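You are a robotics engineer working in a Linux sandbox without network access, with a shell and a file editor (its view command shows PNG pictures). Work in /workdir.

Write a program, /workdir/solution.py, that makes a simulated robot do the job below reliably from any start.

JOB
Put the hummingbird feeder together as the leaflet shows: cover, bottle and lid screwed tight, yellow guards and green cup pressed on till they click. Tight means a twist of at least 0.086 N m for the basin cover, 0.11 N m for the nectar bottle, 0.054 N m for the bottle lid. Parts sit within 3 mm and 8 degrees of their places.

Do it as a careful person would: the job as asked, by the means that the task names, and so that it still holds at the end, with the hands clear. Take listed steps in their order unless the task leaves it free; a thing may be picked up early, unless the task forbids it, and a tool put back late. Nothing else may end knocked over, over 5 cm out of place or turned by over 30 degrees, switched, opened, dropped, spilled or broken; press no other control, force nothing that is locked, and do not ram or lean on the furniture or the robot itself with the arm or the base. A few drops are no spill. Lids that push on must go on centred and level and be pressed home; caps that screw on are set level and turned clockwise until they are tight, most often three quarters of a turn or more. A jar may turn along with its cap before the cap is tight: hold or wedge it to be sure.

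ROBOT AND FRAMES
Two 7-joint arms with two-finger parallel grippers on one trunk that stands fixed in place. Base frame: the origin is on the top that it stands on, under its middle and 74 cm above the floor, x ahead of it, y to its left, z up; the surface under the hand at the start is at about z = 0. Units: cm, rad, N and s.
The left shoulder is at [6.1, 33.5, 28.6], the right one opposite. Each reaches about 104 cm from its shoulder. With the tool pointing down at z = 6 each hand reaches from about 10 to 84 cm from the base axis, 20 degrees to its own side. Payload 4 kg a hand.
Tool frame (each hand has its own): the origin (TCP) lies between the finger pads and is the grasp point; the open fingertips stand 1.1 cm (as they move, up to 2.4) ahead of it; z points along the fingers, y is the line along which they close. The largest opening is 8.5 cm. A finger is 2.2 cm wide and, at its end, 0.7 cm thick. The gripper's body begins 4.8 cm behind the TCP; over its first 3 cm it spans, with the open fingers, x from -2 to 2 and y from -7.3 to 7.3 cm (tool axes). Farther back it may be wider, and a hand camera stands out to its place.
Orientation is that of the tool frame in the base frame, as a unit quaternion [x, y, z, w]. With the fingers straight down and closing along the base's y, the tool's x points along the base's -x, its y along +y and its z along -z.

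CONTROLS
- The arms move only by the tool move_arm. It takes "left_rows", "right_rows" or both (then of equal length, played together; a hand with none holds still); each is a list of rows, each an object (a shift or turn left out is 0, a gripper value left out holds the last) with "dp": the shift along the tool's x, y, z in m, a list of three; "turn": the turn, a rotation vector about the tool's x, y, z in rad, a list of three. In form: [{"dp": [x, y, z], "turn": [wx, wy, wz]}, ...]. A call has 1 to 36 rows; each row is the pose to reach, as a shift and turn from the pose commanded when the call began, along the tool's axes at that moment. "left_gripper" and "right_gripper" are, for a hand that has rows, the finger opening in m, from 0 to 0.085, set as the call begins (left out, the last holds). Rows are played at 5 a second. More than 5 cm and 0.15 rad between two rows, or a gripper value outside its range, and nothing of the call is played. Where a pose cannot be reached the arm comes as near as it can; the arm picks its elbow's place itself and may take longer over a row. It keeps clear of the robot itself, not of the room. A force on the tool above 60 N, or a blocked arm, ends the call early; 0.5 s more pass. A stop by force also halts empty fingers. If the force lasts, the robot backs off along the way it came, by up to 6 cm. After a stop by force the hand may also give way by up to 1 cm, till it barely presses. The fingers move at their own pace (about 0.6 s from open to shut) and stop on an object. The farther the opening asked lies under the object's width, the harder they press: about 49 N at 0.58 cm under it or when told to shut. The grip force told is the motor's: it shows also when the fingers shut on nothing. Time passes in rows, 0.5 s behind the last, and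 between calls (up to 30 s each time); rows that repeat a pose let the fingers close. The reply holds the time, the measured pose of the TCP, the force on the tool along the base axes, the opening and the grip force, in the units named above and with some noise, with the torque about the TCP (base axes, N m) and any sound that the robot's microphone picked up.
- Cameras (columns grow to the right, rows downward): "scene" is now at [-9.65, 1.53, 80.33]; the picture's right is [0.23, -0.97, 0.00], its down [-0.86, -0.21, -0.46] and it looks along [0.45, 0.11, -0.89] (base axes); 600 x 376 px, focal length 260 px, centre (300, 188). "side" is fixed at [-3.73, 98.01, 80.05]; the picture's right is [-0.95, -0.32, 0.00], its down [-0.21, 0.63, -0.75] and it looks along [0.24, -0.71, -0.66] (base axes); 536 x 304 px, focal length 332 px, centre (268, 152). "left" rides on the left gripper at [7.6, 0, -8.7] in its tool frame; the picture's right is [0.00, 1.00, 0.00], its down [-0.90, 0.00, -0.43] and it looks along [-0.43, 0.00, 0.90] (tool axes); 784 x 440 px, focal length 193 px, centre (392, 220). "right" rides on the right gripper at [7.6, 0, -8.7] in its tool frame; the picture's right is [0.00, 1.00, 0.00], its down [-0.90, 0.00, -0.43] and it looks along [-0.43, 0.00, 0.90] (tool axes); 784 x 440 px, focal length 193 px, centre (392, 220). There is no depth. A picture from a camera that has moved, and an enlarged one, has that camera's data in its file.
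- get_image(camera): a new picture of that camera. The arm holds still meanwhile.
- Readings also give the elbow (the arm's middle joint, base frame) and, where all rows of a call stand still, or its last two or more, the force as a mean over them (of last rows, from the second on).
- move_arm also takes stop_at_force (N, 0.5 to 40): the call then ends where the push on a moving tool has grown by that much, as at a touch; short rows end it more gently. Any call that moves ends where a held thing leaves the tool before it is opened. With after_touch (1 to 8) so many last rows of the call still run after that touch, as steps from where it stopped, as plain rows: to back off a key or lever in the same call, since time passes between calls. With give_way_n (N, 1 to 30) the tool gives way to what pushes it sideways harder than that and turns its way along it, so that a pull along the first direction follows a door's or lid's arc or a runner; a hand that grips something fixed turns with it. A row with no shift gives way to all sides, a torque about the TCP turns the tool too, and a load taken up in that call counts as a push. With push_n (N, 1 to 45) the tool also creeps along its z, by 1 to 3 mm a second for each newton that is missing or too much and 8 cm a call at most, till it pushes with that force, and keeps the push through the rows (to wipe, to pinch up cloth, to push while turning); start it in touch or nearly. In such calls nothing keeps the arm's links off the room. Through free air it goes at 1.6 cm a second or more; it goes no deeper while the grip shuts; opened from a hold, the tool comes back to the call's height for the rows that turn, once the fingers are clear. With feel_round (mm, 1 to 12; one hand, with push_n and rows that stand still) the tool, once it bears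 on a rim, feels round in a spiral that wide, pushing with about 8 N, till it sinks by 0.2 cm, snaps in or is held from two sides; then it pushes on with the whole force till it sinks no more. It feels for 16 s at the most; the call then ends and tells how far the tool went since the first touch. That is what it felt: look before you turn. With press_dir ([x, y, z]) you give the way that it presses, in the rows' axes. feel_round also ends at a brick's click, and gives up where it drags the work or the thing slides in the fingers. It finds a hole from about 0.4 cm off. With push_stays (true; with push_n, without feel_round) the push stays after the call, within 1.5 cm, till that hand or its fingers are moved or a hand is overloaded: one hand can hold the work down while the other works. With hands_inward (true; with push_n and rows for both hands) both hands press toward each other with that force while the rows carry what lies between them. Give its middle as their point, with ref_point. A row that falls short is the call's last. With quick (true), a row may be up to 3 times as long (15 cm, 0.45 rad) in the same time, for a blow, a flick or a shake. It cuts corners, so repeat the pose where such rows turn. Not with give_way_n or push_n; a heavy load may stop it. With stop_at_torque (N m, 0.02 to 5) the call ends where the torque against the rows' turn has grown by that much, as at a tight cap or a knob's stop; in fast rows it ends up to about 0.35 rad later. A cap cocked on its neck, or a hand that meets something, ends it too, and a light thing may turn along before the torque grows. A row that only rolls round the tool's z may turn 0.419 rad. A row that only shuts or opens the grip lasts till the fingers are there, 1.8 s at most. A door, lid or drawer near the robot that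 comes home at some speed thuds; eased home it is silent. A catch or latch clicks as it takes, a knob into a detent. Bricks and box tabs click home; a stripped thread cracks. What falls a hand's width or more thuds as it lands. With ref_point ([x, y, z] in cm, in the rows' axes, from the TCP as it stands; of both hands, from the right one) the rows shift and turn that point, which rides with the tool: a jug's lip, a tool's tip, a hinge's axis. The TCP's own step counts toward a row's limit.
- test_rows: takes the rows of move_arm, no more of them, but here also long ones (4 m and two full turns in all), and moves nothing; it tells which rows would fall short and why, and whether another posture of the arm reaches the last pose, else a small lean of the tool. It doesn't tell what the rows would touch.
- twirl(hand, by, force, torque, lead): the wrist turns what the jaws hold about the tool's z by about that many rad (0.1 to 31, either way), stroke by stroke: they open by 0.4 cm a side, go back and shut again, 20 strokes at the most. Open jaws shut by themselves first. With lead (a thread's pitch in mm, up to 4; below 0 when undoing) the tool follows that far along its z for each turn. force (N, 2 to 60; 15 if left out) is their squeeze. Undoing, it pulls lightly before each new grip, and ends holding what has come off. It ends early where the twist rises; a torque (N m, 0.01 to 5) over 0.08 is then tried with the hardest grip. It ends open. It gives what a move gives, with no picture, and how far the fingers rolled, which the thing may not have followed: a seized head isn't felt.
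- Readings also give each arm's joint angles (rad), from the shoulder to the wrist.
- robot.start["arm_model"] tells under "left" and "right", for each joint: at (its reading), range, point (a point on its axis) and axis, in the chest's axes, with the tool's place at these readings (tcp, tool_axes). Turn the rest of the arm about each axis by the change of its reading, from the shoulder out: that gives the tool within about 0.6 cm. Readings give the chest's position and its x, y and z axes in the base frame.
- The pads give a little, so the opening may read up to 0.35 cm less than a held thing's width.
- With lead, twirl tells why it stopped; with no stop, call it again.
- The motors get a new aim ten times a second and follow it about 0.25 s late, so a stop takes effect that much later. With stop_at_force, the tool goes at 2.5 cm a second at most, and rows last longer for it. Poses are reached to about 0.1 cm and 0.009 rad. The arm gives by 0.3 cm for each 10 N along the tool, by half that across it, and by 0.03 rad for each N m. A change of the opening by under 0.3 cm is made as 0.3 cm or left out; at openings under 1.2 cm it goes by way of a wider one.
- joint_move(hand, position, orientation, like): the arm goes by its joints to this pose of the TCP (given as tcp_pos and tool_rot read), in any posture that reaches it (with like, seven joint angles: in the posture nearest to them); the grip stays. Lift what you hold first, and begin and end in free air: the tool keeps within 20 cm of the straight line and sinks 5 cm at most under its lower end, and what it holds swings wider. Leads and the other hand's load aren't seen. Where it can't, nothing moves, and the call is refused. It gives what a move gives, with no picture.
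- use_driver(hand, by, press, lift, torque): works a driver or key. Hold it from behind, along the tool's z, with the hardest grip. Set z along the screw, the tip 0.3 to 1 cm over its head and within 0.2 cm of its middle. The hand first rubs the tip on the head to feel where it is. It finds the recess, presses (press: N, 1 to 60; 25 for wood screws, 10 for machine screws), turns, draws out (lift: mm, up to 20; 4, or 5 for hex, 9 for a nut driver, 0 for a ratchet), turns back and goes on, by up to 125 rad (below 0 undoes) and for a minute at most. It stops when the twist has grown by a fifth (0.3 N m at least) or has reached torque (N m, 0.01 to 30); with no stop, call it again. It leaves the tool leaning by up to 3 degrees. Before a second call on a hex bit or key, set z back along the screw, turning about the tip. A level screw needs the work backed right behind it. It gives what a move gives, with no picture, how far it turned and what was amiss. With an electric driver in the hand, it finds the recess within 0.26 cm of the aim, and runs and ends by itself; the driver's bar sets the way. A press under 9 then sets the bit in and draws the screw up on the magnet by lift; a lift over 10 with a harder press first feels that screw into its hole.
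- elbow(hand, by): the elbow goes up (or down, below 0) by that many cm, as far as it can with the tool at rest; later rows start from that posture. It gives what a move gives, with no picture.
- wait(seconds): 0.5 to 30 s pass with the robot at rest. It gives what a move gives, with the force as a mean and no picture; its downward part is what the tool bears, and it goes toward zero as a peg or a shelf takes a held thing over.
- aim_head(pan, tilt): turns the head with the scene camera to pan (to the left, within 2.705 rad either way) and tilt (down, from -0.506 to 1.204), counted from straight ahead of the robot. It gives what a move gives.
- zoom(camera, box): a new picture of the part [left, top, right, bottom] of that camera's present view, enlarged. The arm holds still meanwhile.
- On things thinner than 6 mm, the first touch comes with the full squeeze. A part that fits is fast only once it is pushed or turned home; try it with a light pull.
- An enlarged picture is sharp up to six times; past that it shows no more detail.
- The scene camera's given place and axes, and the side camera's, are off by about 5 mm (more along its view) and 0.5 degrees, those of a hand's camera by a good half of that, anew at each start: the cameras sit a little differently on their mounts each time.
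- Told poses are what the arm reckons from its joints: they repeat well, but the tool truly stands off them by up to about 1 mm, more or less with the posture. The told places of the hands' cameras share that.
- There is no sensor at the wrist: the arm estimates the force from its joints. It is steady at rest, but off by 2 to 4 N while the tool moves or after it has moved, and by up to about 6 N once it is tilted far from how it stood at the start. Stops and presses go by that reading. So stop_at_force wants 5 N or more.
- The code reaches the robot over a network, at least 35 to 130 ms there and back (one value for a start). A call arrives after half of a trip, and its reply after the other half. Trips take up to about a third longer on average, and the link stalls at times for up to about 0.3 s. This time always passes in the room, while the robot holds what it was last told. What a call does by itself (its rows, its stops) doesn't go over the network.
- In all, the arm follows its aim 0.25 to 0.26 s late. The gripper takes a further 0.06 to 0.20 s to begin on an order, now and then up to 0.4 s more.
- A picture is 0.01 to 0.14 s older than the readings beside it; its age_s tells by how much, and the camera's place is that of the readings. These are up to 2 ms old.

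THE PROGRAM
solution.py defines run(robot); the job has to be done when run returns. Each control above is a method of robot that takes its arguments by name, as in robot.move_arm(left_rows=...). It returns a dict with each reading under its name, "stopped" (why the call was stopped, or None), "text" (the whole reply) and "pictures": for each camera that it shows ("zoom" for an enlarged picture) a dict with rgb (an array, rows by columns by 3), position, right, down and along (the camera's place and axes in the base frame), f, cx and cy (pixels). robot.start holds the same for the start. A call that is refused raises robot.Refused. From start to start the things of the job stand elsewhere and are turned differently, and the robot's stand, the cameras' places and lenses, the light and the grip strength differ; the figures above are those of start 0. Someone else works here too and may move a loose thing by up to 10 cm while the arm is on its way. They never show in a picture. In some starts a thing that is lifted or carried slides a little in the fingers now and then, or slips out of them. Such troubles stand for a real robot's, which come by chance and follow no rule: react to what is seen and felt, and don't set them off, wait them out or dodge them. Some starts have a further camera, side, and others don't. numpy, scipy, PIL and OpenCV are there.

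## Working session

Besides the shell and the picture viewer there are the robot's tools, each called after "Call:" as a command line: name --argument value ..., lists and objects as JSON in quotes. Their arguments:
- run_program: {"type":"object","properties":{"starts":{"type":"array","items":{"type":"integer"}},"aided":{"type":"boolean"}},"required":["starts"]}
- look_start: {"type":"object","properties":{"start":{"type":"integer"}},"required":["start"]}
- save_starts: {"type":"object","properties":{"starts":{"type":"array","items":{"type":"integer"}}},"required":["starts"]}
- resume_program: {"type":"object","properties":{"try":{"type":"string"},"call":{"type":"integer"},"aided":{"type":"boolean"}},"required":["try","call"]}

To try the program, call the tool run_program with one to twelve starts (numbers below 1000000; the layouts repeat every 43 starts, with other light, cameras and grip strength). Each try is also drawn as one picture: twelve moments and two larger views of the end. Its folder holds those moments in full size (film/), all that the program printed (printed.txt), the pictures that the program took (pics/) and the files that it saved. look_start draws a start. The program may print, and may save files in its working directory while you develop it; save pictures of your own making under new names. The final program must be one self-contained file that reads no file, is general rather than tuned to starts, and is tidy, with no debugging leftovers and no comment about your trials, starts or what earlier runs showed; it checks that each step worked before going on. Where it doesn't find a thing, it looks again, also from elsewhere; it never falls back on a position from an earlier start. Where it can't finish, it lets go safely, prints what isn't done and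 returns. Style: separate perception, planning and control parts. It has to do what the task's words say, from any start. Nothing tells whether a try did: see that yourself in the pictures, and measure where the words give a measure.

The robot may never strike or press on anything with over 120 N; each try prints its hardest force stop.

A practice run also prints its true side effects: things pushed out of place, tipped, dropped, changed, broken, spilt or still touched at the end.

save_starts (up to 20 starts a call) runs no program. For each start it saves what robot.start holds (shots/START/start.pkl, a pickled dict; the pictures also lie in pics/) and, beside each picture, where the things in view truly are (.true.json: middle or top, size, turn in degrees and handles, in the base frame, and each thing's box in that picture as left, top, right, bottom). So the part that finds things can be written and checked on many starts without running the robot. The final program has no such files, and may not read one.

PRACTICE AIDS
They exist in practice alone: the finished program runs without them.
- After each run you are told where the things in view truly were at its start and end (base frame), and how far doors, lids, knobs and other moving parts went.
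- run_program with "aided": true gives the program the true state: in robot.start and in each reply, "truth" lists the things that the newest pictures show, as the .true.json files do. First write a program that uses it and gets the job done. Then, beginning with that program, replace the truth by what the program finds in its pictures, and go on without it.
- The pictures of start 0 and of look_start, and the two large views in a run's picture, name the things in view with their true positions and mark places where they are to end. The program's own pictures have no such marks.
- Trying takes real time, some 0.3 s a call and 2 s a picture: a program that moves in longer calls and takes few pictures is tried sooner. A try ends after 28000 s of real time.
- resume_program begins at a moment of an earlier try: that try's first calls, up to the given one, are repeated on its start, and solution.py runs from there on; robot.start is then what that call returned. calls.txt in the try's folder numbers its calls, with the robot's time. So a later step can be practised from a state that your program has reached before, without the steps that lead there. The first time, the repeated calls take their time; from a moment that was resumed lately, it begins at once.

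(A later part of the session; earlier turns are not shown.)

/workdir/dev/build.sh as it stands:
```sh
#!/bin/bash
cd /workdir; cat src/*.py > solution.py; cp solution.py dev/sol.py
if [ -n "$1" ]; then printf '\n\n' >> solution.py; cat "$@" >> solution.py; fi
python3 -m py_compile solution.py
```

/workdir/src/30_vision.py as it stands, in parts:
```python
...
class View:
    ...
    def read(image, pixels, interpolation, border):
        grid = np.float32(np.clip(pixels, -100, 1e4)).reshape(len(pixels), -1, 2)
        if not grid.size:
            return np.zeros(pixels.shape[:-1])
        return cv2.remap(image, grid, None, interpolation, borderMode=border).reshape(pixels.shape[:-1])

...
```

```bash
cd /workdir && sed -n 1,292p src/30_vision.py; sed -n 342,460p src/30_vision.py
```

```text
# ======================================================================================
# Perception: finding parts and fitting their outlines in single pictures
# ======================================================================================

def excess(a, b):
    return (a - b) / (a + b + 16)


# For each tone: how it follows from red, green and blue, and the step that counts as an edge.
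TONES = {
    "red": (lambda r, g, b: excess(r, g), 0.14),
    "yellow": (lambda r, g, b: (np.minimum(r, g) - b) / (np.maximum(r, b) + 30), 0.13),
    "green": (lambda r, g, b: np.tanh(5 * excess(g, np.maximum(r, b)).clip(-0.08)), 0.2),
    "wood": (lambda r, g, b: excess(r, b), 0.08),
    "white": (lambda r, g, b: np.log(np.minimum(g, b) + 30), 0.12),
    "dark": (lambda r, g, b: -np.log(r + 30), 0.2),
    "pale": (lambda r, g, b: np.log(b + 30), 0.03),
    "tint": (lambda r, g, b: excess(g + b, 2 * r), 0.012),
    "gleam": (lambda r, g, b: np.log(r + 30), 0.06),
    "shade": (lambda r, g, b: np.log(r + 30), 0.04),
}
# Outlines that only the light draws: their lack proves nothing. A shade may fall either way.
LIGHT_TONES = ("gleam", "shade")


class View:
    """A picture with its camera, and with the regions in which something is known to be in the way."""

    def __init__(self, picture):
        self.rgb = cv2.GaussianBlur(np.float32(picture["rgb"]), (0, 0), 0.6)
        self.place = np.array(picture["position"], float)
        self.axes = np.column_stack([picture["right"], picture["down"], picture["along"]])
        self.focal = picture["f"]
        self.centre = np.array([picture["cx"], picture["cy"]]) - 0.5
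        self.clear = np.ones(self.rgb.shape[:2], np.uint8)
        self.tones = {}

    def moved(self, pose):
        self.place, self.axes = pose[:3, :3] @ self.place + pose[:3, 3], pose[:3, :3] @ self.axes
        return self

    def without(self, things, margin=0.0, above=-np.inf):
        """The same view with some more things in the way, as far as their pieces reach above a level."""
        other = copy(self)
        other.clear, other.tones = self.clear.copy(), dict(self.tones)
        for thing in things:
            hulls = [hull for hull in thing.kind.hulls if apply(thing.pose, hull)[:, 2].max() > above]
            other.hide(hulls, thing.pose, margin)
        return other

    def depth(self, points):
        return (points - self.place) @ self.axes[:, 2]

    def project(self, points):
        local = (points - self.place) @ self.axes
        return self.centre + self.focal * local[..., :2] / np.maximum(local[..., 2:], 1e-3)

    def pixel_size(self, point):
        return max(self.depth(point), 1.0) / self.focal

    def sample(self, tone, pixels):
        if tone not in self.tones:
            self.tones[tone] = TONES[tone][0](*cv2.split(self.rgb))
        return self.read(self.tones[tone], pixels, cv2.INTER_LINEAR, cv2.BORDER_REPLICATE)

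    def shows(self, pixels):
        return self.read(self.clear, pixels, cv2.INTER_NEAREST, cv2.BORDER_CONSTANT) > 0

    @staticmethod
    def read(image, pixels, interpolation, border):
        grid = np.float32(np.clip(pixels, -100, 1e4)).reshape(len(pixels), -1, 2)
        if not grid.size:
            return np.zeros(pixels.shape[:-1])
        return cv2.remap(image, grid, None, interpolation, borderMode=border).reshape(pixels.shape[:-1])

    def paint(self, mask, pieces, pose):
        """Fills the silhouettes of convex pieces into a mask and returns their corners in turn."""
        rims = []
        for piece in pieces:
            points = apply(pose, piece)
            points = points[self.depth(points) > 0.5]
            if len(points) > 2:
                pixels = np.float32(self.project(points))
                order = cv2.convexHull(pixels, returnPoints=False)[:, 0]
                corners = pixels[order]
                if np.abs(corners).max() > 2 * max(mask.shape):
                    frame = np.float32([(-1, -1), (1, -1), (1, 1), (-1, 1)]) * max(mask.shape)
                    corners = cv2.intersectConvexConvex(corners, frame)[1]
                if corners is not None:
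                    cv2.fillConvexPoly(mask, np.int32(np.round(corners * 8)), 1, shift=3)
                rims.append(points[order])
        return rims

    def hide(self, pieces, pose=np.eye(4), margin=0.0):
        """Marks the pieces as being in the way, with a margin in rad around them."""
        mask = np.zeros_like(self.clear)
        self.paint(mask, pieces, pose)
        self.clear[cv2.dilate(mask, np.ones((1 + 2 * int(margin * self.focal),) * 2)) > 0] = 0

    def outline(self, pieces, pose, alike=()):
        """Points in plain view on the joint silhouette of the pieces, their outward normals in the picture,
        and the number of points on all of it. It has no edge where it meets pieces that look alike."""
        mask = np.zeros_like(self.clear)
        self.paint(mask, alike, pose)
        rims = self.paint(mask, pieces, pose)
        if not rims:
            return np.zeros((0, 3)), np.zeros((0, 2)), 100
        starts, ends = np.vstack(rims), np.vstack([np.roll(rim, -1, 0) for rim in rims])
        sides = self.project(ends) - self.project(starts)
        run = np.append(0, np.cumsum(norm(sides)))
        count = int(np.clip(run[-1], 12, 110 + 8 * len(pieces)))
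        side, part = np.divmod(np.interp((np.arange(count) + 0.5) / count * run[-1], run, np.arange(len(run))), 1)
        side = np.minimum(side.astype(int), len(sides) - 1)
        points = starts[side] + part[:, None] * (ends - starts)[side]
        normals = unit(sides[side, ::-1] * [1, -1])
        pixels = self.project(points)
        outer = self.read(mask, pixels + 1.6 * normals, cv2.INTER_NEAREST, cv2.BORDER_CONSTANT) == 0
        seen = outer & self.shows(pixels + 3 * normals) & self.shows(pixels - 3 * normals)
        return points[seen], normals[seen], max(outer.sum(), 1)

    def share_seen(self, thing):
        points, _, size = self.outline(thing.kind.pieces, thing.pose)
        return len(points) / size

    def steps(self, tone, pixels, normals, gap):
        """How sharply the tone falls along the normals, in units of the step that counts as an edge.
        Pale glass is lighter than its ground, or darker and tinted."""
        def fall(name):
            return (self.sample(name, pixels - gap * normals) - self.sample(name, pixels + gap * normals)) / TONES[name][1]

        if tone == "pale":
            return np.maximum(fall(tone), 1.2 * fall("tint") - 0.5 * fall(tone))
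        if tone == "red on red":
            return np.maximum(fall("red"), 0.4 * np.abs(fall("shade")))
        return np.abs(fall(tone)) if tone == "shade" else fall(tone)

    def edges(self, tone, points, normals, reach):
        """The offset in pixels to the best edge within reach of each point, and its strength."""
        offsets = np.linspace(-reach, reach, 25)
        spacing = offsets[1] - offsets[0]
        pixels = self.project(points)[:, None] + offsets[:, None] * normals[:, None]
        steps = self.steps(tone, pixels, normals[:, None], max(1.4, spacing)) * self.shows(pixels)
        best = np.argmax(steps * (1 - 0.6 * (offsets / reach) ** 2), axis=1)
        strength = steps[np.arange(len(best)), best]
        near = np.abs(offsets - offsets[best, None]) <= max(2.5, 1.5 * spacing)
        weights = np.maximum(steps - 0.5 * strength[:, None], 1e-6) * near
        return weights @ offsets / weights.sum(axis=1), strength


@dataclass
class Fit:
    """A fitted pose; for each layer, its tone, the number of points on its outline, the share
    of them in view, the share of those on an edge and how exactly they lie on it."""
    pose: np.ndarray
    tones: list
    sizes: np.ndarray
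    seen: np.ndarray
    support: np.ndarray
    exactness: np.ndarray

    @property
    def likeness(self):
        """A stricter score, for telling apart the ways in which a part may lie."""
        weights = np.sqrt(self.sizes) * self.seen * [tone not in LIGHT_TONES for tone in self.tones]
        return float(weights @ self.exactness / max(weights.sum(), 8))

    def score(self, enough):
        """How well the picture bears the fit out, if that share of the first outline is enough to see."""
        shown = np.minimum(1, self.seen / enough)
        weights = np.minimum(self.sizes, 100) * shown + 1e-6
        telling = [tone not in LIGHT_TONES for tone in self.tones]
        return float(shown[0] * max(np.average(self.support, weights=weights * chosen) for chosen in (telling, 1)))


def screens(view, layers, pose, pieces, tone):
    """The other pieces in front of which a layer shows no edge: those of its tone, glass that hides it,
    and all of them if it is a dark mark on an end that is turned away."""
    eye, level = apply(inverse(pose), view.place)[0], pieces[0][0, 2]
    away = tone == "dark" and unit(eye - level * UP)[2] * (1 if level else -1) < 0.25
    return [piece for other, others in layers if others is not pieces for piece in others
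            if away or other == tone != "dark" or (other, tone) == ("pale", "red") and eye[2] > piece[:, 2].min()]


def fit_outline(views, layers, pose, frame, spread, reach):
    """Moves a model until its outlines lie on the edges in one or more pictures.

    spread: how far it is expected to be off, along and about the frame's axes; 0 holds it fast.
    reach: how far from the outline an edge is sought at first.
    """
    free = np.flatnonzero(spread)
    prior = np.diag(1 / np.asarray(spread, float)[free] ** 2)
    outlines = [(view, view.pixel_size(frame[:3, 3]), *layer) for view in views for layer in layers]
    fine = max(0.13, *[2.5 * pixel for _, pixel, _, _ in outlines])
    nudges = [frame @ shift(*d[:3]) @ turn(*d[3:]) @ inverse(frame) for d in 1e-3 * np.eye(6)[free]]
    change, result = np.zeros(6), pose
    for span in [*np.geomspace(max(reach, fine), fine, 4), fine]:
        slopes, misses, weights = [], [], []
        sizes, seen, support, exactness = np.zeros((4, len(outlines)))
        for i, (view, pixel, tone, pieces) in enumerate(outlines):
            points, normals, sizes[i] = view.outline(pieces, result, screens(view, layers, result, pieces, tone))
            if not len(points):
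                continue
            offsets, strength = view.edges(tone, points, normals, span / pixel)
            off = np.where(strength > 1, np.abs(offsets) * pixel / fine, np.inf)
            seen[i], support[i], exactness[i] = len(points) / sizes[i], np.mean(off < 0.65), np.mean(np.exp(-8 * off ** 2))
            moves = [view.project(apply(nudge, points)) - view.project(points) for nudge in nudges]
            slopes.append(1e3 * pixel * np.einsum("kni,ni->nk", moves, normals))
            misses.append(offsets * pixel)
            weights.append(np.clip(strength - 0.5, 0, 1.5) * 12 / max(sizes[i], 40))
        if not slopes:
            break
        slopes, misses, weights = np.vstack(slopes), np.hstack(misses), np.hstack(weights)
        step = np.zeros(len(free))
        for scale in span * np.array([1.0, 0.5, 0.3, 0.25]):
            trust = weights / (1 + ((misses - slopes @ step) / scale) ** 2) ** 2 / (0.3 * span) ** 2
            step = np.linalg.solve(slopes.T * trust @ slopes + prior, slopes.T * trust @ misses - prior @ change[free])
        change[free] += step
        result = frame @ shift(*change[:3]) @ turn(*change[3:]) @ inverse(frame) @ pose
    return Fit(result, [tone for _, _, tone, _ in outlines], sizes, seen, support, exactness)


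def outline_match(view, layers, pose, gap):
    """A quick, tolerant measure of how well the outlines lie on edges."""
    total = 0.0
    for tone, pieces in layers:
        points, normals, _ = view.outline(pieces, pose)
        if len(points):
            steps = view.steps(tone, view.project(points), normals, max(1.5, gap / view.pixel_size(points[0])))
            total += np.tanh(steps / 3).sum() / max(len(points), 10)
    return total


def blob_response(view, kind, height, middle, radius):
    """A grid on the level at that height, and how strongly each of its points shows the kind's blob."""
    _, inner, outer = kind.blob
    tone = kind.colour
    cell = float(np.clip(outer[0] / 10, 0.2, 0.4))
    level = level_grid(np.arange(-radius - outer[1], radius + outer[1], cell), np.append(middle[:2], height))
    pixels = view.project(level)
    shown = np.float32(view.shows(pixels) & (view.depth(level) > 1))
    values = np.float32(view.sample(tone, pixels)) * shown
    span = np.arange(-np.ceil(outer[1] / cell), np.ceil(outer[1] / cell) + 1) * cell
    distance = np.hypot(*np.meshgrid(span, span))
    means, valid = [], norm(level[..., :2] - middle[:2]) <= radius
    for low, high in (inner, outer):
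        kernel = np.float32((distance >= low) & (distance <= high))
        share = cv2.filter2D(shown, -1, kernel / kernel.sum())
        means.append(cv2.filter2D(values, -1, kernel / kernel.sum()) / np.maximum(share, 0.05))
        valid &= share > 0.2
    return level, np.float32((means[0] - means[1]) * valid / TONES[tone][1])


def glass_response(view, middle, radius):
    """A grid on the table, and how strongly the sides and the far rim of a bottle show that stands at each point."""
    level = level_grid(np.arange(-radius, radius, 0.4), middle * (1, 1, 0))
    angles = azimuth(level - view.place)[..., None] + np.r_[[-1] * 4, -0.8:0.8:6j, [1] * 4] * np.pi / 2
    outward = np.stack([np.cos(angles), np.sin(angles), 0 * angles], -1)
    points = level[..., None, :] + BOTTLE.radius * outward + np.r_[4:11.5:4j, [BOTTLE.height] * 6, 4:11.5:4j][:, None] * UP
    pixels = view.project(points)
    steps = view.steps("pale", pixels, view.project(points + outward) - pixels, 0.25) * view.shows(pixels)
    return level, np.float32(1.5 * np.tanh(steps / 2).mean(axis=-1))


def peaks(grid, response):
    """The points of a grid at which a response is strong and stronger than round about, best first."""
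    chosen = (response > 0.7) & (response >= cv2.dilate(response, np.ones((9, 9))))
    return grid[chosen][np.argsort(-response[chosen])]


def spot_raised_blobs(views, kind, middle, radius, heights):
    """Likely places of a kind's blob at any of the heights, on which all views agree; best first."""
    grids, responses = [], []
    for height in heights:
        levels, each = zip(*[blob_response(view, kind, height, middle, radius) for view in views])
        grids.append(levels[0])
        responses.append(0.8 * np.min(each, axis=0) + 0.2 * np.max(each, axis=0))
    best = np.argmax(responses, axis=0)
    return peaks(np.take_along_axis(np.array(grids), best[None, ..., None], 0)[0], np.max(responses, axis=0))


def best_of(things):
    return max(things, key=lambda thing: thing.score)


def fit_resting(view, kind, pose, reach, rise=0.0):
    """Fits a part that rests on a level surface; its score tells how well the picture bears it out."""
    turns = 0.3 if kind.period or tilt_of(pose) > 0.3 else 0.0
    frame = shift(*Thing(kind, pose).middle)
    fit = fit_outline([view], kind.layers, pose, frame, (5, 5, rise, 0, 0, turns), reach)
    return Thing(kind, fit.pose, fit.score(0.5))




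def attitudes(kind):
    """Rotations that point a kind's axis all ways in which it may come to lie, the closer the larger it is."""
    step = float(np.clip(1 / max(kind.radius, kind.height / 2), 0.14, 0.52))
    most = 0.6 if kind.radius > 6 else np.pi / 2 if kind.two_sided else np.pi
    return [turn(z=yaw) @ turn(y=tilt) for tilt in np.linspace(0, most, 1 + round(most / step))
            for yaw in np.linspace(0, 2 * np.pi, max(1, round(2 * np.pi * np.sin(tilt) / step)), endpoint=False)]


def fit_astray(views, kind, spot):
    """Fits a part that has its blob near the spot and may lie any way, in views from different sides."""
    def best_matches(poses, gap, count):
        matches = [sum(outline_match(view, kind.looks(pose, False), pose, gap) for view in views) for pose in poses]
        return [poses[i] for i in np.argsort(matches)[::-1][:count]]

    def fit(pose, reach):
        spread = (1, 1, 1, 0.5, 0.5, 0.3 * bool(kind.period))
        return fit_outline(views, kind.looks(pose), pose, pose @ shift(z=kind.blob[0]), spread, reach)

    size = min(kind.radius / 2, 1.2)
    poses = [shift(*spot) @ attitude @ shift(z=-kind.blob[0]) for attitude in attitudes(kind)]
    if kind.height > 3:
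        # The blob of a tall part tells its height poorly, so it is also tried right on the table.
        poses += [shift(z=-apply(pose, kind.surface)[:, 2].min()) @ pose for pose in poses]
    fits = sorted((fit(pose, size) for pose in best_matches(poses, size / 2, 46 if kind.radius < 1 else 12)),
                  key=lambda found: -found.likeness)[:3]
    turns = [turn(z=by) for by in np.arange(0, kind.period + 0.01, 0.07)]
    found = max((fit(best_matches([first.pose @ by for by in turns], 0.15, 1)[0], 0.3) for first in fits),
                key=lambda found: found.likeness)
    return Thing(kind, found.pose, found.likeness)


def lies_as_thought(view, thing):
    """Whether a close view shows a thing where it is thought to be, and with the same end up."""
    fit = fit_outline([view], thing.kind.looks(thing.pose), thing.pose, thing.pose, (1, 1, 0, 0, 0, 0), 0.5)
    return norm(fit.pose[:3, 3] - thing.place) < 0.5 and fit.likeness > (0.3 if thing.examined else 0.72)


def weigh(views, guess):
    """The guess as refitted in the view that bears it out best, scored by how much all views speak for it."""
    fits = [best_of(fit_resting(view, guess.kind, guess.pose, reach) for reach in (0.8, 2.0))
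            for view in views if view.share_seen(guess) > 0.5]
    best = best_of(fits) if fits else guess
    return Thing(guess.kind, best.pose, sum(max(thing.score - 0.55, -0.25) for thing in fits))


def leaflet_match(view, places, yaw):
    """How much the view shows a light rectangle with red print on it, if the leaflet stands at those places."""
    steps, margin = np.linspace(0.06, 0.94, 7), 0.035
    corner, sides = LEAFLET_FACE[0], [LEAFLET_FACE[1] - LEAFLET_FACE[0], LEAFLET_RISE]

    def pixels(spots, at):
        return view.project(at[:, None] + apply(turn(z=yaw), corner + np.array(spots) @ sides))

    inside, outside = (pixels([spot for t in steps for spot in ((t, d), (t, 1 - d), (d, t), (1 - d, t))], places)
                       for d in (margin, -margin))
    fall = np.tanh(4 * (view.sample("white", inside) - view.sample("white", outside)))
    match = (fall * view.shows(inside) * view.shows(outside)).mean(axis=1)
    likely = np.flatnonzero(match > 0.1)
    if len(likely):
        red = view.sample("red", pixels([(u, v) for u in steps for v in steps], places[likely]))
        printed = np.mean(red > np.median(red, axis=1, keepdims=True) + 0.1, axis=1)
        match[likely] *= np.clip(printed / 0.06, 0.3, 1)
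    normal = np.cross(*sides) @ turn(z=yaw)[:3, :3].T
    return match * ((places - view.place) @ normal > 0)


def find_leaflet(views, reach):
    """The pose of the leaflet that all views together bear out best, or None."""
    places = level_grid(np.arange(-reach, reach, 1.5), 0).reshape(-1, 3)
    places = places[(norm(places) < reach) & (places[:, 0] > -reach / 4)]
    yaws = np.arange(0, 2 * np.pi, np.pi / 36)
    matches = np.array([sum(leaflet_match(view, places, yaw) for view in views) for yaw in yaws])
    if matches.max() < 0.6:
        return None
    row, column = np.unravel_index(np.argmax(matches), matches.shape)
    pose = standing(places[column], yaws[row])
    fits = [fit_outline([view], [("white", [LEAFLET_FACE])], pose, pose, (1, 1, 0, 0, 0, 0.05), 1.5) for view in views]
    return max(fits, key=lambda fit: fit.score(1)).pose


def edge_field(view, level):
    """The colour edges on a grid of points, as complex numbers whose angle is twice that of their normal."""
    pixels = view.project(level)
    tones = [cv2.GaussianBlur(gain * view.sample(tone, pixels), (0, 0), 1) for tone, gain in (("white", 1), ("wood", 5))]
    field = sum((along_x + 1j * along_y) ** 2 for along_y, along_x in map(np.gradient, tones))
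    shown = cv2.erode(np.uint8(view.shows(pixels) & (view.depth(level) > 1)), np.ones((5, 5)))
    return field / (np.abs(field) + 0.02 ** 2) * shown


def find_table(views, leaflet):
    """The pose of the table under the robot and the leaflet, with edges along its rim and none inside; or None."""
    half = int(norm(TABLE_HALVES)) + 2
    level = level_grid(np.arange(-2.0 * half, 2 * half + 1), 0)
    field = sum(edge_field(view, level) for view in views)
    offsets = level[half:-half, half:-half]
    carried = np.vstack([np.zeros(3), apply(leaflet, LEAFLET_FOOT[:2])])
    best, pose = 0.4 * 4 * TABLE_HALVES.sum(), None
    for yaw in yaw_of(leaflet) + np.radians(np.arange(-45, 45, 0.5)):
        axes = turn(z=yaw)[:3, :2]
        beyond = np.abs(offsets @ axes) - TABLE_HALVES
        rim = beyond.max(axis=-1)
        kernel = (np.maximum(1 - np.abs(rim), 0) - (np.abs(rim + 5) < 2) / 8) * np.sign(beyond @ (1, -1))
        match = cv2.filter2D(np.real(field * np.exp(-2j * yaw)), -1, kernel)[half:-half, half:-half]
        match *= np.all(np.abs((carried - offsets[..., None, :]) @ axes) < TABLE_HALVES, axis=(-1, -2))
        if match.max() > best:
            best, pose = match.max(), standing(offsets.reshape(-1, 3)[match.argmax()], yaw)
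    return pose
```

```bash
cd /workdir && python3 - <<'EOF'
import re
p='src/30_vision.py'; s=open(p).read(); s=re.sub(r'\n{4,}', '\n\n\n', s); open(p,'w').write(s)
EOF
dev/build.sh && python3 - <<'EOF'
import re
s=open('/workdir/solution.py').read()
print(len(s.splitlines()), 'lines; longest', max(map(len,s.splitlines())), '; >120:', sum(len(l)>120 for l in s.splitlines()), '; triple blanks', len(re.findall(r'\n{4,}', s)))
print([m for m in re.findall(r'.*(?:print\(|open\(|truth|pickle).*', s)])
EOF
python3 -m pyflakes solution.py 2>&1 | head; head -5 runs/070_start132/calls.txt | cut -c1-250; grep -c snap runs/070_start132/calls.txt; ls runs/070_start132; df -h /workdir | tail -1
```

```text
2650 lines; longest 141 ; >120: 18 ; triple blanks 0
['        print(f"Not done: {\', \'.join(undone)}; {trouble}.")', '        print(f"The hands are not clear: {trouble}.")']
python3.13: No module named pyflakes
1 0.1 s zoom
2 0.2 s zoom
3 25.8 s joint_move
4 34.0 s joint_move
5 35.3 s aim_head
0
calls.txt
film
film.png
pics
printed.txt
solution.py
start_small.pkl
views.pkl
/dev/vda        252G   18G   65G  22% /
```

Call:
run_program --starts '[200,201,202,203,204,205,206,207,208,209,210,211]'

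```text
start 200: the program ran to its end; ended at 955 s after 557 calls; force stops 0; side effects: none; picture: runs/071_start200/film.png
truly, at the start (base frame, cm): feeder basin middle [13.2, 16.0, 1.7], turned -159.0 degrees; perch ring middle [34.6, 34.7, 0.5], turned -89.0 degrees; port flower middle [19.3, 31.3, 0.4], turned -98.0 degrees; port flower middle [51.9, 1.9, 0.4], turned -175.0 degrees; port flower middle [28.4, -2.3, 0.4], turned -116.0 degrees; port flower middle [36.5, 17.3, 0.4], turned 42.0 degrees; seal ring middle [37.9, 8.4, 1.5], turned -86.0 degrees; basin cover middle [30.4, 59.5, 1.5], turned -6.0 degrees; bee guard middle [28.7, 17.1, 0.7], turned 10.0 degrees; bee guard middle [42.6, -8.9, 0.7], turned 145.0 degrees; bee guard middle [29.8, 6.7, 0.7], turned 13.0 degrees; bee guard middle [25.0, 6.4, 0.7], turned -23.0 degrees; nectar bottle middle [24.9, -14.4, 2.6], turned -92.0 degrees; bottle lid middle [6.7, -17.3, 1.2], turned 121.0 degrees; ant moat middle [14.0, 2.1, 2.4], turned -11.0 degrees; leaflet middle [56.4, 41.6, 13.3], turned -91.0 degrees
truly, at the end (base frame, cm): feeder basin middle [40.2, -21.0, 1.7], turned 110.0 degrees; perch ring middle [40.2, -21.1, 2.1], turned 166.0 degrees; port flower middle [41.9, -25.1, 4.2], turned -86.0 degrees; port flower middle [38.5, -17.0, 4.2], turned 157.0 degrees; port flower middle [44.2, -19.3, 4.2], turned -157.0 degrees; port flower middle [36.2, -22.7, 4.2], turned -113.0 degrees; seal ring middle [40.2, -21.0, 4.0], turned 160.0 degrees; basin cover middle [40.2, -21.0, 4.0], turned -67.0 degrees; bee guard middle [36.1, -22.7, 5.3], turned -61.0 degrees; bee guard middle [44.3, -19.4, 5.3], turned 77.0 degrees; bee guard middle [41.9, -25.1, 5.3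], turned -82.0 degrees; bee guard middle [38.5, -17.0, 5.3], turned -124.0 degrees; nectar bottle middle [40.2, -21.0, 10.4], turned 122.0 degrees; bottle lid middle [40.2, -21.0, 17.0], turned -112.0 degrees; ant moat middle [40.2, -21.0, 20.5], turned -158.0 degrees

start 201: the program ran to its end; ended at 794 s after 467 calls; force stops 0; side effects: none; picture: runs/071_start201/film.png
truly, at the start (base frame, cm): feeder basin middle [40.8, 12.8, 1.7], turned 141.0 degrees; perch ring middle [20.6, 22.5, 0.5], turned -89.0 degrees; port flower middle [24.7, 1.7, 0.4], turned 142.0 degrees; port flower middle [29.3, -11.4, 0.4], turned -142.0 degrees; port flower middle [21.2, -25.2, 0.4], turned -132.0 degrees; port flower middle [27.2, -5.5, 0.4], turned -57.0 degrees; seal ring middle [41.2, -5.1, 1.5], turned -107.0 degrees; basin cover middle [22.2, 58.4, 1.5], turned 67.0 degrees; bee guard middle [43.9, -26.7, 0.7], turned 140.0 degrees; bee guard middle [51.0, -24.4, 0.7], turned 94.0 degrees; nectar bottle middle [35.6, -33.8, 2.6], turned -34.0 degrees; bottle lid middle [13.4, 3.1, 1.2], turned -53.0 degrees; ant moat middle [55.0, -9.4, 2.4], turned 46.0 degrees; leaflet middle [62.4, 33.0, 13.3], turned -90.0 degrees; drying block middle [41.2, -5.1, 0.7], turned -107.0 degrees
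truly, at the end (base frame, cm): feeder basin middle [36.9, 13.0, 1.7], turned 54.0 degrees; perch ring middle [36.8, 13.0, 2.1], turned 151.0 degrees; port flower middle [36.2, 17.3, 4.2], turned 82.0 degrees; port flower middle [37.6, 8.7, 4.2], turned 57.0 degrees; port flower middle [32.6, 12.3, 4.2], turned -70.0 degrees; port flower middle [41.2, 13.7, 4.2], turned -154.0 degrees; seal ring middle [36.9, 12.9, 4.0], turned 134.0 degrees; basin cover middle [36.9, 13.0, 4.0], turned -81.0 degrees; bee guard middle [32.6, 12.3, 5.3], turned -115.0 degrees; bee guard middle [41.3, 13.7, 5.3], turned -117.0 degrees; bee guard middle [37.6, 8.6, 5.3], turned 157.0 degrees; nectar bottle middle [36.9, 13.0, 10.4], turned 127.0 degrees; bottle lid middle [36.9, 13.0, 17.0], turned 61.0 degrees; ant moat middle [36.9, 13.0, 20.5], turned -149.0 degrees

start 202: the program ran to its end; ended at 874 s after 481 calls; force stops 0; side effects: none; picture: runs/071_start202/film.png
truly, at the start (base frame, cm): feeder basin middle [22.3, 14.4, 1.7], turned -85.0 degrees; perch ring middle [27.9, 36.1, 0.5], turned 114.0 degrees; port flower middle [5.6, 21.1, 0.4], turned 151.0 degrees; port flower middle [32.4, 14.1, 0.4], turned 3.0 degrees; port flower middle [5.0, 7.6, 0.4], turned -112.0 degrees; port flower middle [31.3, 3.8, 0.4], turned 107.0 degrees; seal ring middle [29.4, -5.5, 1.5], turned -93.0 degrees; basin cover middle [8.2, 59.5, 1.5], turned 4.0 degrees; bee guard middle [22.1, -32.2, 0.7], turned 17.0 degrees; bee guard middle [42.0, 1.3, 0.7], turned 123.0 degrees; bee guard middle [22.7, -25.0, 0.7], turned 172.0 degrees; bee guard middle [42.7, 6.4, 0.7], turned -117.0 degrees; nectar bottle middle [20.6, -1.8, 2.6], turned 113.0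 degrees; bottle lid middle [1.5, -22.3, 1.2], turned -74.0 degrees; ant moat middle [45.9, -15.8, 2.4], turned 25.0 degrees; leaflet middle [52.0, 33.7, 13.3], turned -94.0 degrees
truly, at the end (base frame, cm): feeder basin middle [35.0, -22.2, 1.7], turned 120.0 degrees; perch ring middle [35.0, -22.2, 2.1], turned 70.0 degrees; port flower middle [33.7, -18.0, 4.2], turned -115.0 degrees; port flower middle [36.2, -26.3, 4.2], turned 29.0 degrees; port flower middle [30.8, -23.5, 4.2], turned -163.0 degrees; port flower middle [39.1, -20.9, 4.2], turned 59.0 degrees; seal ring middle [34.9, -22.2, 4.0], turned -121.0 degrees; basin cover middle [35.0, -22.2, 4.0], turned -73.0 degrees; bee guard middle [30.8, -23.4, 5.3], turned 30.0 degrees; bee guard middle [39.2, -20.9, 5.3], turned -129.0 degrees; bee guard middle [33.7, -18.0, 5.3], turned 99.0 degrees; bee guard middle [36.2, -26.4, 5.3], turned 102.0 degrees; nectar bottle middle [35.0, -22.2, 10.4], turned -149.0 degrees; bottle lid middle [35.0, -22.2, 17.0], turned 100.0 degrees; ant moat middle [35.0, -22.2, 20.5], turned 106.0 degrees

start 203: the program ran to its end; ended at 872 s after 515 calls; force stops 0; side effects: none; picture: runs/071_start203/film.png
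truly, at the start (base frame, cm): feeder basin middle [49.8, 6.1, 1.7], turned 146.0 degrees; perch ring middle [75.6, -2.4, 0.5], turned -179.0 degrees; port flower middle [61.1, -12.7, 0.4], turned 143.0 degrees; port flower middle [30.8, 10.7, 0.4], turned -30.0 degrees; port flower middle [37.3, -0.7, 0.4], turned -101.0 degrees; port flower middle [16.2, 16.8, 0.4], turned 58.0 degrees; seal ring middle [38.2, -8.7, 1.5], turned -168.0 degrees; basin cover middle [94.6, -11.4, 1.5], turned 175.0 degrees; bee guard middle [28.5, 3.0, 0.7], turned -137.0 degrees; bee guard middle [19.6, -24.5, 0.7], turned -16.0 degrees; bee guard middle [50.8, -15.9, 0.7], turned 42.0 degrees; bee guard middle [24.0, -24.0, 0.7], turned -72.0 degrees; nectar bottle middle [35.6, -23.4, 2.6], turned -172.0 degrees; bottle lid middle [24.4, -12.3, 1.2], turned 18.0 degrees; ant moat middle [12.9, -7.2, 2.4], turned -16.0 degrees; drying block middle [38.2, -8.7, 0.7], turned -168.0 degrees
truly, at the end (base frame, cm): feeder basin middle [50.4, 6.4, 1.7], turned 39.0 degrees; perch ring middle [50.4, 6.5, 2.1], turned 119.0 degrees; port flower middle [48.4, 2.6, 4.2], turned 164.0 degrees; port flower middle [46.6, 8.5, 4.2], turned -45.0 degrees; port flower middle [52.4, 10.3, 4.2], turned 141.0 degrees; port flower middle [54.3, 4.4, 4.2], turned 75.0 degrees; seal ring middle [50.4, 6.4, 4.0], turned -164.0 degrees; basin cover middle [50.4, 6.4, 4.0], turned 152.0 degrees; bee guard middle [48.3, 2.5, 5.3], turned 119.0 degrees; bee guard middle [54.3, 4.3, 5.3], turned -160.0 degrees; bee guard middle [52.5, 10.3, 5.3], turned -175.0 degrees; nectar bottle middle [50.4, 6.4, 10.4], turned -117.0 degrees; bottle lid middle [50.4, 6.4, 17.0], turned 161.0 degrees; ant moat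 middle [50.4, 6.4, 20.5], turned 11.0 degrees

start 204: the program ran to its end; ended at 832 s after 496 calls; force stops 0; side effects: none; picture: runs/071_start204/film.png
truly, at the start (base frame, cm): feeder basin middle [13.8, 16.4, 1.7], turned -10.0 degrees; perch ring middle [34.4, 34.4, 0.5], turned -177.0 degrees; port flower middle [15.4, -19.6, 0.4], turned -18.0 degrees; port flower middle [40.4, -9.9, 0.4], turned -12.0 degrees; port flower middle [56.0, 9.0, 0.4], turned 141.0 degrees; port flower middle [28.7, 5.4, 0.4], turned -66.0 degrees; seal ring middle [45.5, 11.1, 1.5], turned -82.0 degrees; basin cover middle [26.0, 68.1, 1.5], turned -155.0 degrees; bee guard middle [16.3, -12.2, 0.7], turned -12.0 degrees; bee guard middle [40.3, 21.0, 0.7], turned -12.0 degrees; bee guard middle [32.8, -14.4, 0.7], turned 32.0 degrees; bee guard middle [11.3, -1.8, 0.7], turned 134.0 degrees; nectar bottle middle [36.9, -28.2, 2.6], turned -46.0 degrees; bottle lid middle [48.1, -8.4, 1.2], turned 42.0 degrees; ant moat middle [49.7, -18.5, 2.4], turned -45.0 degrees; leaflet middle [58.6, 43.6, 13.3], turned -94.0 degrees
truly, at the end (base frame, cm): feeder basin middle [26.6, -5.2, 1.7], turned -88.0 degrees; perch ring middle [26.7, -5.2, 2.1], turned 129.0 degrees; port flower middle [27.3, -0.9, 4.2], turned 64.0 degrees; port flower middle [26.0, -9.5, 4.2], turned -142.0 degrees; port flower middle [22.3, -4.5, 4.2], turned 93.0 degrees; port flower middle [30.9, -5.9, 4.2], turned -129.0 degrees; seal ring middle [26.7, -5.3, 4.0], turned -145.0 degrees; basin cover middle [26.6, -5.2, 4.0], turned -9.0 degrees; bee guard middle [22.3, -4.5, 5.3], turned -69.0 degrees; bee guard middle [25.9, -9.6, 5.3], turned 128.0 degrees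; bee guard middle [27.3, -0.9, 5.3], turned -24.0 degrees; bee guard middle [31.0, -5.9, 5.3], turned 7.0 degrees; nectar bottle middle [26.6, -5.2, 10.4], turned 64.0 degrees; bottle lid middle [26.6, -5.2, 17.0], turned 141.0 degrees; ant moat middle [26.6, -5.2, 20.5], turned 173.0 degrees

start 205: the program ran to its end; ended at 948 s after 540 calls; force stops 0; side effects: none; picture: runs/071_start205/film.png
truly, at the start (base frame, cm): feeder basin middle [17.7, 16.5, 1.7], turned 141.0 degrees; perch ring middle [37.8, 49.3, 0.5], turned -101.0 degrees; port flower middle [18.3, 30.3, 0.4], turned -111.0 degrees; port flower middle [16.6, -6.5, 0.4], turned -40.0 degrees; port flower middle [37.2, -22.1, 0.4], turned 103.0 degrees; port flower middle [14.8, 2.5, 0.4], turned -27.0 degrees; seal ring middle [45.9, 4.1, 1.5], turned -68.0 degrees; basin cover middle [16.3, 57.2, 1.5], turned -18.0 degrees; bee guard middle [22.0, 3.0, 0.7], turned 39.0 degrees; bee guard middle [45.0, -18.2, 0.7], turned 146.0 degrees; bee guard middle [27.7, 0.5, 0.7], turned -28.0 degrees; bee guard middle [24.6, -17.2, 0.7], turned 41.0 degrees; nectar bottle middle [24.7, -27.8, 2.6], turned -97.0 degrees; bottle lid middle [32.0, 25.2, 1.2], turned -5.0 degrees; ant moat middle [48.3, -6.5, 2.4], turned 165.0 degrees; drying block middle [45.9, 4.1, 0.7], turned -68.0 degrees
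truly, at the end (base frame, cm): feeder basin middle [34.1, -9.3, 1.7], turned 49.0 degrees; perch ring middle [34.2, -9.3, 2.1], turned 115.0 degrees; port flower middle [29.8, -9.8, 4.2], turned -76.0 degrees; port flower middle [34.6, -13.6, 4.2], turned -127.0 degrees; port flower middle [38.4, -8.8, 4.2], turned 6.0 degrees; port flower middle [33.6, -5.0, 4.2], turned -100.0 degrees; seal ring middle [34.1, -9.3, 4.0], turned -132.0 degrees; basin cover middle [34.1, -9.3, 4.0], turned -174.0 degrees; bee guard middle [29.7, -9.8, 5.3], turned 42.0 degrees; bee guard middle [34.6, -13.7, 5.3], turned 173.0 degrees; bee guard middle [33.6, -5.0, 5.3], turned -69.0 degrees; bee guard middle [38.5, -8.8, 5.3], turned 2.0 degrees; nectar bottle middle [34.1, -9.3, 10.4], turned -120.0 degrees; bottle lid middle [34.1, -9.3, 17.0], turned 3.0 degrees; ant moat middle [34.1, -9.3, 20.5], turned -56.0 degrees

start 206: the program ran to its end; ended at 787 s after 441 calls; force stops 0; side effects: none; picture: runs/071_start206/film.png
truly, at the start (base frame, cm): feeder basin middle [40.6, 51.3, 1.7], turned -106.0 degrees; perch ring middle [55.7, 30.6, 0.5], turned -63.0 degrees; port flower middle [33.6, 15.1, 0.4], turned -101.0 degrees; port flower middle [33.0, 27.5, 0.4], turned -64.0 degrees; port flower middle [0.5, -9.8, 0.4], turned -176.0 degrees; port flower middle [31.5, 2.4, 0.4], turned 65.0 degrees; seal ring middle [40.3, 2.0, 1.5], turned -121.0 degrees; basin cover middle [65.7, 58.2, 1.5], turned 110.0 degrees; bee guard middle [25.5, 3.4, 0.7], turned 83.0 degrees; bee guard middle [48.9, 8.0, 0.7], turned 19.0 degrees; bee guard middle [38.6, 11.5, 0.7], turned 59.0 degrees; bee guard middle [35.5, 7.5, 0.7], turned 19.0 degrees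; nectar bottle middle [5.3, 12.7, 2.6], turned -144.0 degrees; bottle lid middle [45.7, 14.0, 1.2], turned -42.0 degrees; ant moat middle [20.9, -3.0, 2.4], turned 132.0 degrees; drying block middle [40.3, 2.0, 0.7], turned -121.0 degrees
truly, at the end (base frame, cm): feeder basin middle [41.3, 51.7, 1.7], turned 157.0 degrees; perch ring middle [41.3, 51.8, 2.1], turned -156.0 degrees; port flower middle [43.4, 55.6, 4.2], turned -161.0 degrees; port flower middle [37.5, 53.8, 4.2], turned -46.0 degrees; port flower middle [45.1, 49.6, 4.2], turned 49.0 degrees; port flower middle [39.2, 47.9, 4.2], turned 164.0 degrees; seal ring middle [41.2, 51.7, 4.0], turned -74.0 degrees; basin cover middle [41.3, 51.7, 4.0], turned 61.0 degrees; bee guard middle [43.4, 55.6, 5.3], turned 40.0 degrees; bee guard middle [45.1, 49.6, 5.3], turned 3.0 degrees; bee guard middle [37.4, 53.9, 5.3], turned 34.0 degrees; nectar bottle middle [41.3, 51.7, 10.4], turned 105.0 degrees; bottle lid middle [41.3, 51.7, 17.0], turned 25.0 degrees; ant moat middle [41.3, 51.7, 20.5], turned 93.0 degrees

start 207: the program ran to its end; ended at 852 s after 495 calls; force stops 0; side effects: none; picture: runs/071_start207/film.png
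truly, at the start (base frame, cm): feeder basin middle [28.3, 18.2, 1.7], turned -92.0 degrees; perch ring middle [21.9, 39.8, 0.5], turned -95.0 degrees; port flower middle [43.6, 15.4, 0.4], turned -106.0 degrees; port flower middle [11.8, 14.6, 0.4], turned -59.0 degrees; port flower middle [21.9, -10.4, 0.4], turned -150.0 degrees; port flower middle [20.8, 1.6, 0.4], turned -77.0 degrees; seal ring middle [34.5, -2.3, 1.5], turned -77.0 degrees; basin cover middle [27.5, 64.8, 1.5], turned 105.0 degrees; bee guard middle [32.7, 8.4, 0.7], turned 169.0 degrees; bee guard middle [29.8, 27.7, 0.7], turned -18.0 degrees; bee guard middle [50.5, 8.1, 0.7], turned -145.0 degrees; nectar bottle middle [24.8, -19.0, 2.6], turned -167.0 degrees; bottle lid middle [12.2, -7.0, 1.2], turned -152.0 degrees; ant moat middle [40.5, -24.0, 2.4], turned -19.0 degrees; drying block middle [34.5, -2.3, 0.7], turned -77.0 degrees; leaflet middle [49.2, 49.9, 13.3], turned -90.0 degrees
truly, at the end (base frame, cm): feeder basin middle [50.7, -6.8, 1.7], turned 169.0 degrees; perch ring middle [50.8, -6.8, 2.1], turned 85.0 degrees; port flower middle [54.4, -4.5, 4.2], turned 151.0 degrees; port flower middle [53.0, -10.5, 4.2], turned -75.0 degrees; port flower middle [48.4, -3.1, 4.2], turned -136.0 degrees; port flower middle [47.0, -9.1, 4.2], turned -46.0 degrees; seal ring middle [50.7, -6.8, 4.0], turned 166.0 degrees; basin cover middle [50.7, -6.8, 4.0], turned -58.0 degrees; bee guard middle [46.9, -9.1, 5.3], turned 7.0 degrees; bee guard middle [48.4, -3.1, 5.3], turned -179.0 degrees; bee guard middle [54.4, -4.5, 5.3], turned -85.0 degrees; nectar bottle middle [50.7, -6.8, 10.4], turned -164.0 degrees; bottle lid middle [50.7, -6.8, 17.0], turned -84.0 degrees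; ant moat middle [50.7, -6.8, 20.5], turned 179.0 degrees

start 208: the program ran to its end; ended at 1092 s after 543 calls; force stops 0; side effects: none; picture: runs/071_start208/film.png
truly, at the start (base frame, cm): feeder basin middle [26.2, 24.1, 1.7], turned 178.0 degrees; perch ring middle [28.0, 43.1, 0.5], turned -106.0 degrees; port flower middle [10.3, 21.0, 0.4], turned 73.0 degrees; port flower middle [24.6, -31.3, 0.4], turned 41.0 degrees; port flower middle [25.2, -24.1, 0.4], turned -132.0 degrees; seal ring middle [42.3, 12.2, 1.5], turned -54.0 degrees; basin cover middle [24.7, 68.4, 1.5], turned 64.0 degrees; bee guard middle [30.3, -3.4, 0.7], turned -135.0 degrees; bee guard middle [41.6, 0.4, 0.7], turned 142.0 degrees; bee guard middle [44.2, -3.1, 0.7], turned -82.0 degrees; nectar bottle middle [40.1, -22.2, 2.6], turned -58.0 degrees; bottle lid middle [32.7, 7.0, 1.2], turned 89.0 degrees; ant moat middle [24.6, -13.1, 2.4], turned -176.0 degrees; leaflet middle [51.7, 40.9, 13.3], turned -90.0 degrees; drying block middle [42.3, 12.2, 0.7], turned -54.0 degrees
truly, at the end (base frame, cm): feeder basin middle [6.4, 65.0, 1.7], turned 158.0 degrees; perch ring middle [6.4, 65.0, 2.1], turned 144.0 degrees; port flower middle [7.8, 60.9, 4.2], turned 169.0 degrees; port flower middle [2.2, 63.5, 4.2], turned 78.0 degrees; port flower middle [4.9, 69.1, 4.2], turned 49.0 degrees; port flower middle [10.5, 66.4, 4.2], turned 62.0 degrees; seal ring middle [6.3, 65.0, 4.0], turned -28.0 degrees; basin cover middle [6.4, 65.0, 4.0], turned -161.0 degrees; bee guard middle [5.0, 69.1, 5.3], turned 142.0 degrees; bee guard middle [10.6, 66.4, 5.3], turned 24.0 degrees; bee guard middle [2.2, 63.6, 5.3], turned -93.0 degrees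; nectar bottle middle [6.4, 65.0, 10.4], turned -165.0 degrees; bottle lid middle [6.4, 65.0, 17.0], turned -154.0 degrees; ant moat middle [6.4, 65.0, 20.5], turned 148.0 degrees

start 209: the program ran to its end; ended at 806 s after 472 calls; force stops 0; side effects: none; picture: runs/071_start209/film.png
truly, at the start (base frame, cm): feeder basin middle [52.3, 12.2, 1.7], turned 3.0 degrees; perch ring middle [71.4, 9.2, 0.5], turned 102.0 degrees; port flower middle [61.9, -6.7, 0.4], turned -112.0 degrees; port flower middle [54.1, -11.7, 0.4], turned 92.0 degrees; port flower middle [16.8, -22.3, 0.4], turned 68.0 degrees; port flower middle [20.1, 5.4, 0.4], turned -112.0 degrees; seal ring middle [43.5, -10.4, 1.5], turned 179.0 degrees; basin cover middle [100.8, 8.3, 1.5], turned -51.0 degrees; bee guard middle [35.5, 10.5, 0.7], turned -57.0 degrees; bee guard middle [38.0, -21.2, 0.7], turned -175.0 degrees; bee guard middle [49.3, -15.7, 0.7], turned -59.0 degrees; nectar bottle middle [20.9, -13.4, 2.6], turned -162.0 degrees; bottle lid middle [39.1, 2.0, 1.2], turned 95.0 degrees; ant moat middle [18.4, -3.6, 2.4], turned 148.0 degrees; leaflet middle [78.9, -25.7, 13.3], turned 177.0 degrees; drying block middle [43.5, -10.4, 0.7], turned 179.0 degrees
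truly, at the end (base frame, cm): feeder basin middle [53.0, 12.3, 1.7], turned -97.0 degrees; perch ring middle [53.0, 12.3, 2.1], turned -25.0 degrees; port flower middle [57.3, 11.6, 4.2], turned 170.0 degrees; port flower middle [53.8, 16.6, 4.2], turned 24.0 degrees; port flower middle [52.3, 8.0, 4.2], turned -176.0 degrees; port flower middle [48.7, 13.0, 4.2], turned -26.0 degrees; seal ring middle [53.0, 12.3, 4.0], turned 129.0 degrees; basin cover middle [53.0, 12.3, 4.0], turned -9.0 degrees; bee guard middle [52.3, 8.0, 5.3], turned -114.0 degrees; bee guard middle [57.3, 11.6, 5.3], turned 174.0 degrees; bee guard middle [48.7, 13.0, 5.3], turned -156.0 degrees; nectar bottle middle [53.0, 12.3, 10.4], turned -177.0 degrees; bottle lid middle [53.0, 12.3, 17.0], turned 164.0 degrees; ant moat middle [53.0, 12.3, 20.5], turned 89.0 degrees

start 210: the program ran to its end; ended at 973 s after 557 calls; force stops 0; side effects: none; picture: runs/071_start210/film.png
truly, at the start (base frame, cm): feeder basin middle [43.8, 10.8, 1.7], turned -166.0 degrees; perch ring middle [55.6, -8.1, 0.5], turned 173.0 degrees; port flower middle [11.3, -2.9, 0.4], turned 21.0 degrees; port flower middle [25.3, 5.1, 0.4], turned 22.0 degrees; port flower middle [-9.0, -10.0, 0.4], turned -175.0 degrees; port flower middle [42.1, -17.5, 0.4], turned -170.0 degrees; seal ring middle [22.6, -12.2, 1.5], turned -175.0 degrees; basin cover middle [85.4, -5.5, 1.5], turned 165.0 degrees; bee guard middle [32.7, 15.7, 0.7], turned -9.0 degrees; bee guard middle [20.1, -24.8, 0.7], turned 81.0 degrees; nectar bottle middle [0.1, 16.0, 2.6], turned 179.0 degrees; bottle lid middle [20.9, -2.7, 1.2], turned -69.0 degrees; ant moat middle [28.6, -22.4, 2.4],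 turned -28.0 degrees; leaflet middle [64.0, -32.2, 13.3], turned -178.0 degrees; drying block middle [22.6, -12.2, 0.7], turned -175.0 degrees
truly, at the end (base frame, cm): feeder basin middle [44.3, 10.8, 1.7], turned 135.0 degrees; perch ring middle [44.4, 10.9, 2.1], turned 166.0 degrees; port flower middle [44.8, 15.2, 4.2], turned -17.0 degrees; port flower middle [40.0, 11.3, 4.2], turned -5.0 degrees; port flower middle [48.7, 10.5, 4.2], turned 55.0 degrees; port flower middle [43.9, 6.5, 4.2], turned -155.0 degrees; seal ring middle [44.3, 10.8, 4.0], turned -144.0 degrees; basin cover middle [44.3, 10.8, 4.0], turned 175.0 degrees; bee guard middle [44.8, 15.2, 5.3], turned -148.0 degrees; bee guard middle [48.7, 10.4, 5.3], turned -17.0 degrees; bee guard middle [40.0, 11.3, 5.3], turned 74.0 degrees; bee guard middle [43.9, 6.5, 5.3], turned -144.0 degrees; nectar bottle middle [48.0, -5.8, 6.3], turned -180.0 degrees; bottle lid middle [20.9, -2.7, 1.2], turned -69.0 degrees; ant moat middle [28.6, -22.4, 2.4], turned -28.0 degrees
Not done: nectar bottle, bottle lid, ant moat; the nectar bottle isn't where it was between the fingers.

start 211: the program ran to its end; ended at 1003 s after 545 calls; force stops 0; side effects: none; picture: runs/071_start211/film.png
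truly, at the start (base frame, cm): feeder basin middle [33.2, 18.3, 1.7], turned -90.0 degrees; perch ring middle [24.9, 36.5, 0.5], turned -98.0 degrees; port flower middle [23.4, 0.7, 0.4], turned -16.0 degrees; port flower middle [12.2, -2.0, 0.4], turned -93.0 degrees; port flower middle [27.0, -10.8, 0.4], turned -83.0 degrees; port flower middle [34.4, 0.7, 0.4], turned 172.0 degrees; seal ring middle [42.4, 5.1, 1.5], turned -76.0 degrees; basin cover middle [34.5, 66.6, 1.5], turned -63.0 degrees; bee guard middle [15.2, 18.8, 0.7], turned -70.0 degrees; bee guard middle [51.2, 0.1, 0.7], turned 34.0 degrees; bee guard middle [33.5, 7.4, 0.7], turned -106.0 degrees; bee guard middle [34.5, -8.2, 0.7], turned 138.0 degrees; nectar bottle middle [36.6, -27.8, 2.6], turned 54.0 degrees; bottle lid middle [50.1, 16.1, 1.2], turned 50.0 degrees; ant moat middle [57.7, -5.9, 2.4], turned -161.0 degrees; drying block middle [42.4, 5.1, 0.7], turned -76.0 degrees
truly, at the end (base frame, cm): feeder basin middle [34.5, 18.4, 1.7], turned 169.0 degrees; perch ring middle [34.5, 18.3, 2.1], turned 124.0 degrees; port flower middle [30.2, 18.9, 4.2], turned 115.0 degrees; port flower middle [34.9, 22.8, 4.2], turned -155.0 degrees; port flower middle [34.1, 14.1, 4.2], turned 68.0 degrees; port flower middle [38.9, 18.1, 4.2], turned 73.0 degrees; seal ring middle [34.5, 18.4, 4.0], turned -142.0 degrees; basin cover middle [34.5, 18.4, 4.0], turned -95.0 degrees; bee guard middle [34.9, 22.8, 5.3], turned 137.0 degrees; bee guard middle [38.9, 18.0, 5.3], turned 56.0 degrees; bee guard middle [30.1, 18.9, 5.3], turned 175.0 degrees; bee guard middle [34.1, 14.1, 5.3], turned -96.0 degrees; nectar bottle middle [34.5, 18.4, 10.4], turned -62.0 degrees; bottle lid middle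 [34.5, 18.4, 17.0], turned 90.0 degrees; ant moat middle [34.5, 18.4, 20.5], turned -70.0 degrees
```

```bash
cd /workdir; ls runs/071_start201/film | head -20; ls runs/071_start201/pics | tail -4; ls runs/071_start210/pics | tail -40 | tr '\n' ' '; cat > dev/last.py <<'EOF'
import sys, glob, os
from PIL import Image, ImageDraw
run, starts = sys.argv[1], sys.argv[2:]
cols = 4; W, H = 392, 220
sheet = Image.new('RGB', (cols * W, H * ((len(starts) + cols - 1) // cols)))
for i, s in enumerate(starts):
    f = sorted(glob.glob(f'runs/{run}_start{s}/pics/*.png'), key=lambda p: int(os.path.basename(p).split('_')[0]))[-1]
    im = Image.open(f).convert('RGB').resize((W, H)); ImageDraw.Draw(im).text((3, 3), s, fill='yellow')
    sheet.paste(im, (i % cols * W, i // cols * H))
sheet.save('view/m.png')
EOF
python3 dev/last.py 071 200 201 202 203 204 205 206 207 208 209 210 211
```

```text
00_0s.png
01_41s.png
02_85s.png
03_111s.png
04_140s.png
05_176s.png
06_249s.png
07_313s.png
08_393s.png
09_490s.png
10_680s.png
11_794s.png
501_zoom.json
501_zoom.png
513_zoom.json
513_zoom.png
526_zoom.json 526_zoom.png 533_zoom.json 533_zoom.png 536_zoom.json 536_zoom.png 541_zoom.json 541_zoom.png 543_zoom.json 543_zoom.png 550_zoom.json 550_zoom.png 552_zoom.json 552_zoom.png 557_zoom.json 557_zoom.png 559_zoom.json 559_zoom.png 567_zoom.json 567_zoom.png 569_zoom.json 569_zoom.png 574_zoom.json 574_zoom.png 576_zoom.json 576_zoom.png 583_zoom.json 583_zoom.png 585_zoom.json 585_zoom.png 590_zoom.json 590_zoom.png 592_zoom.json 592_zoom.png 600_zoom.json 600_zoom.png 602_zoom.json 602_zoom.png 607_zoom.json 607_zoom.png 
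```

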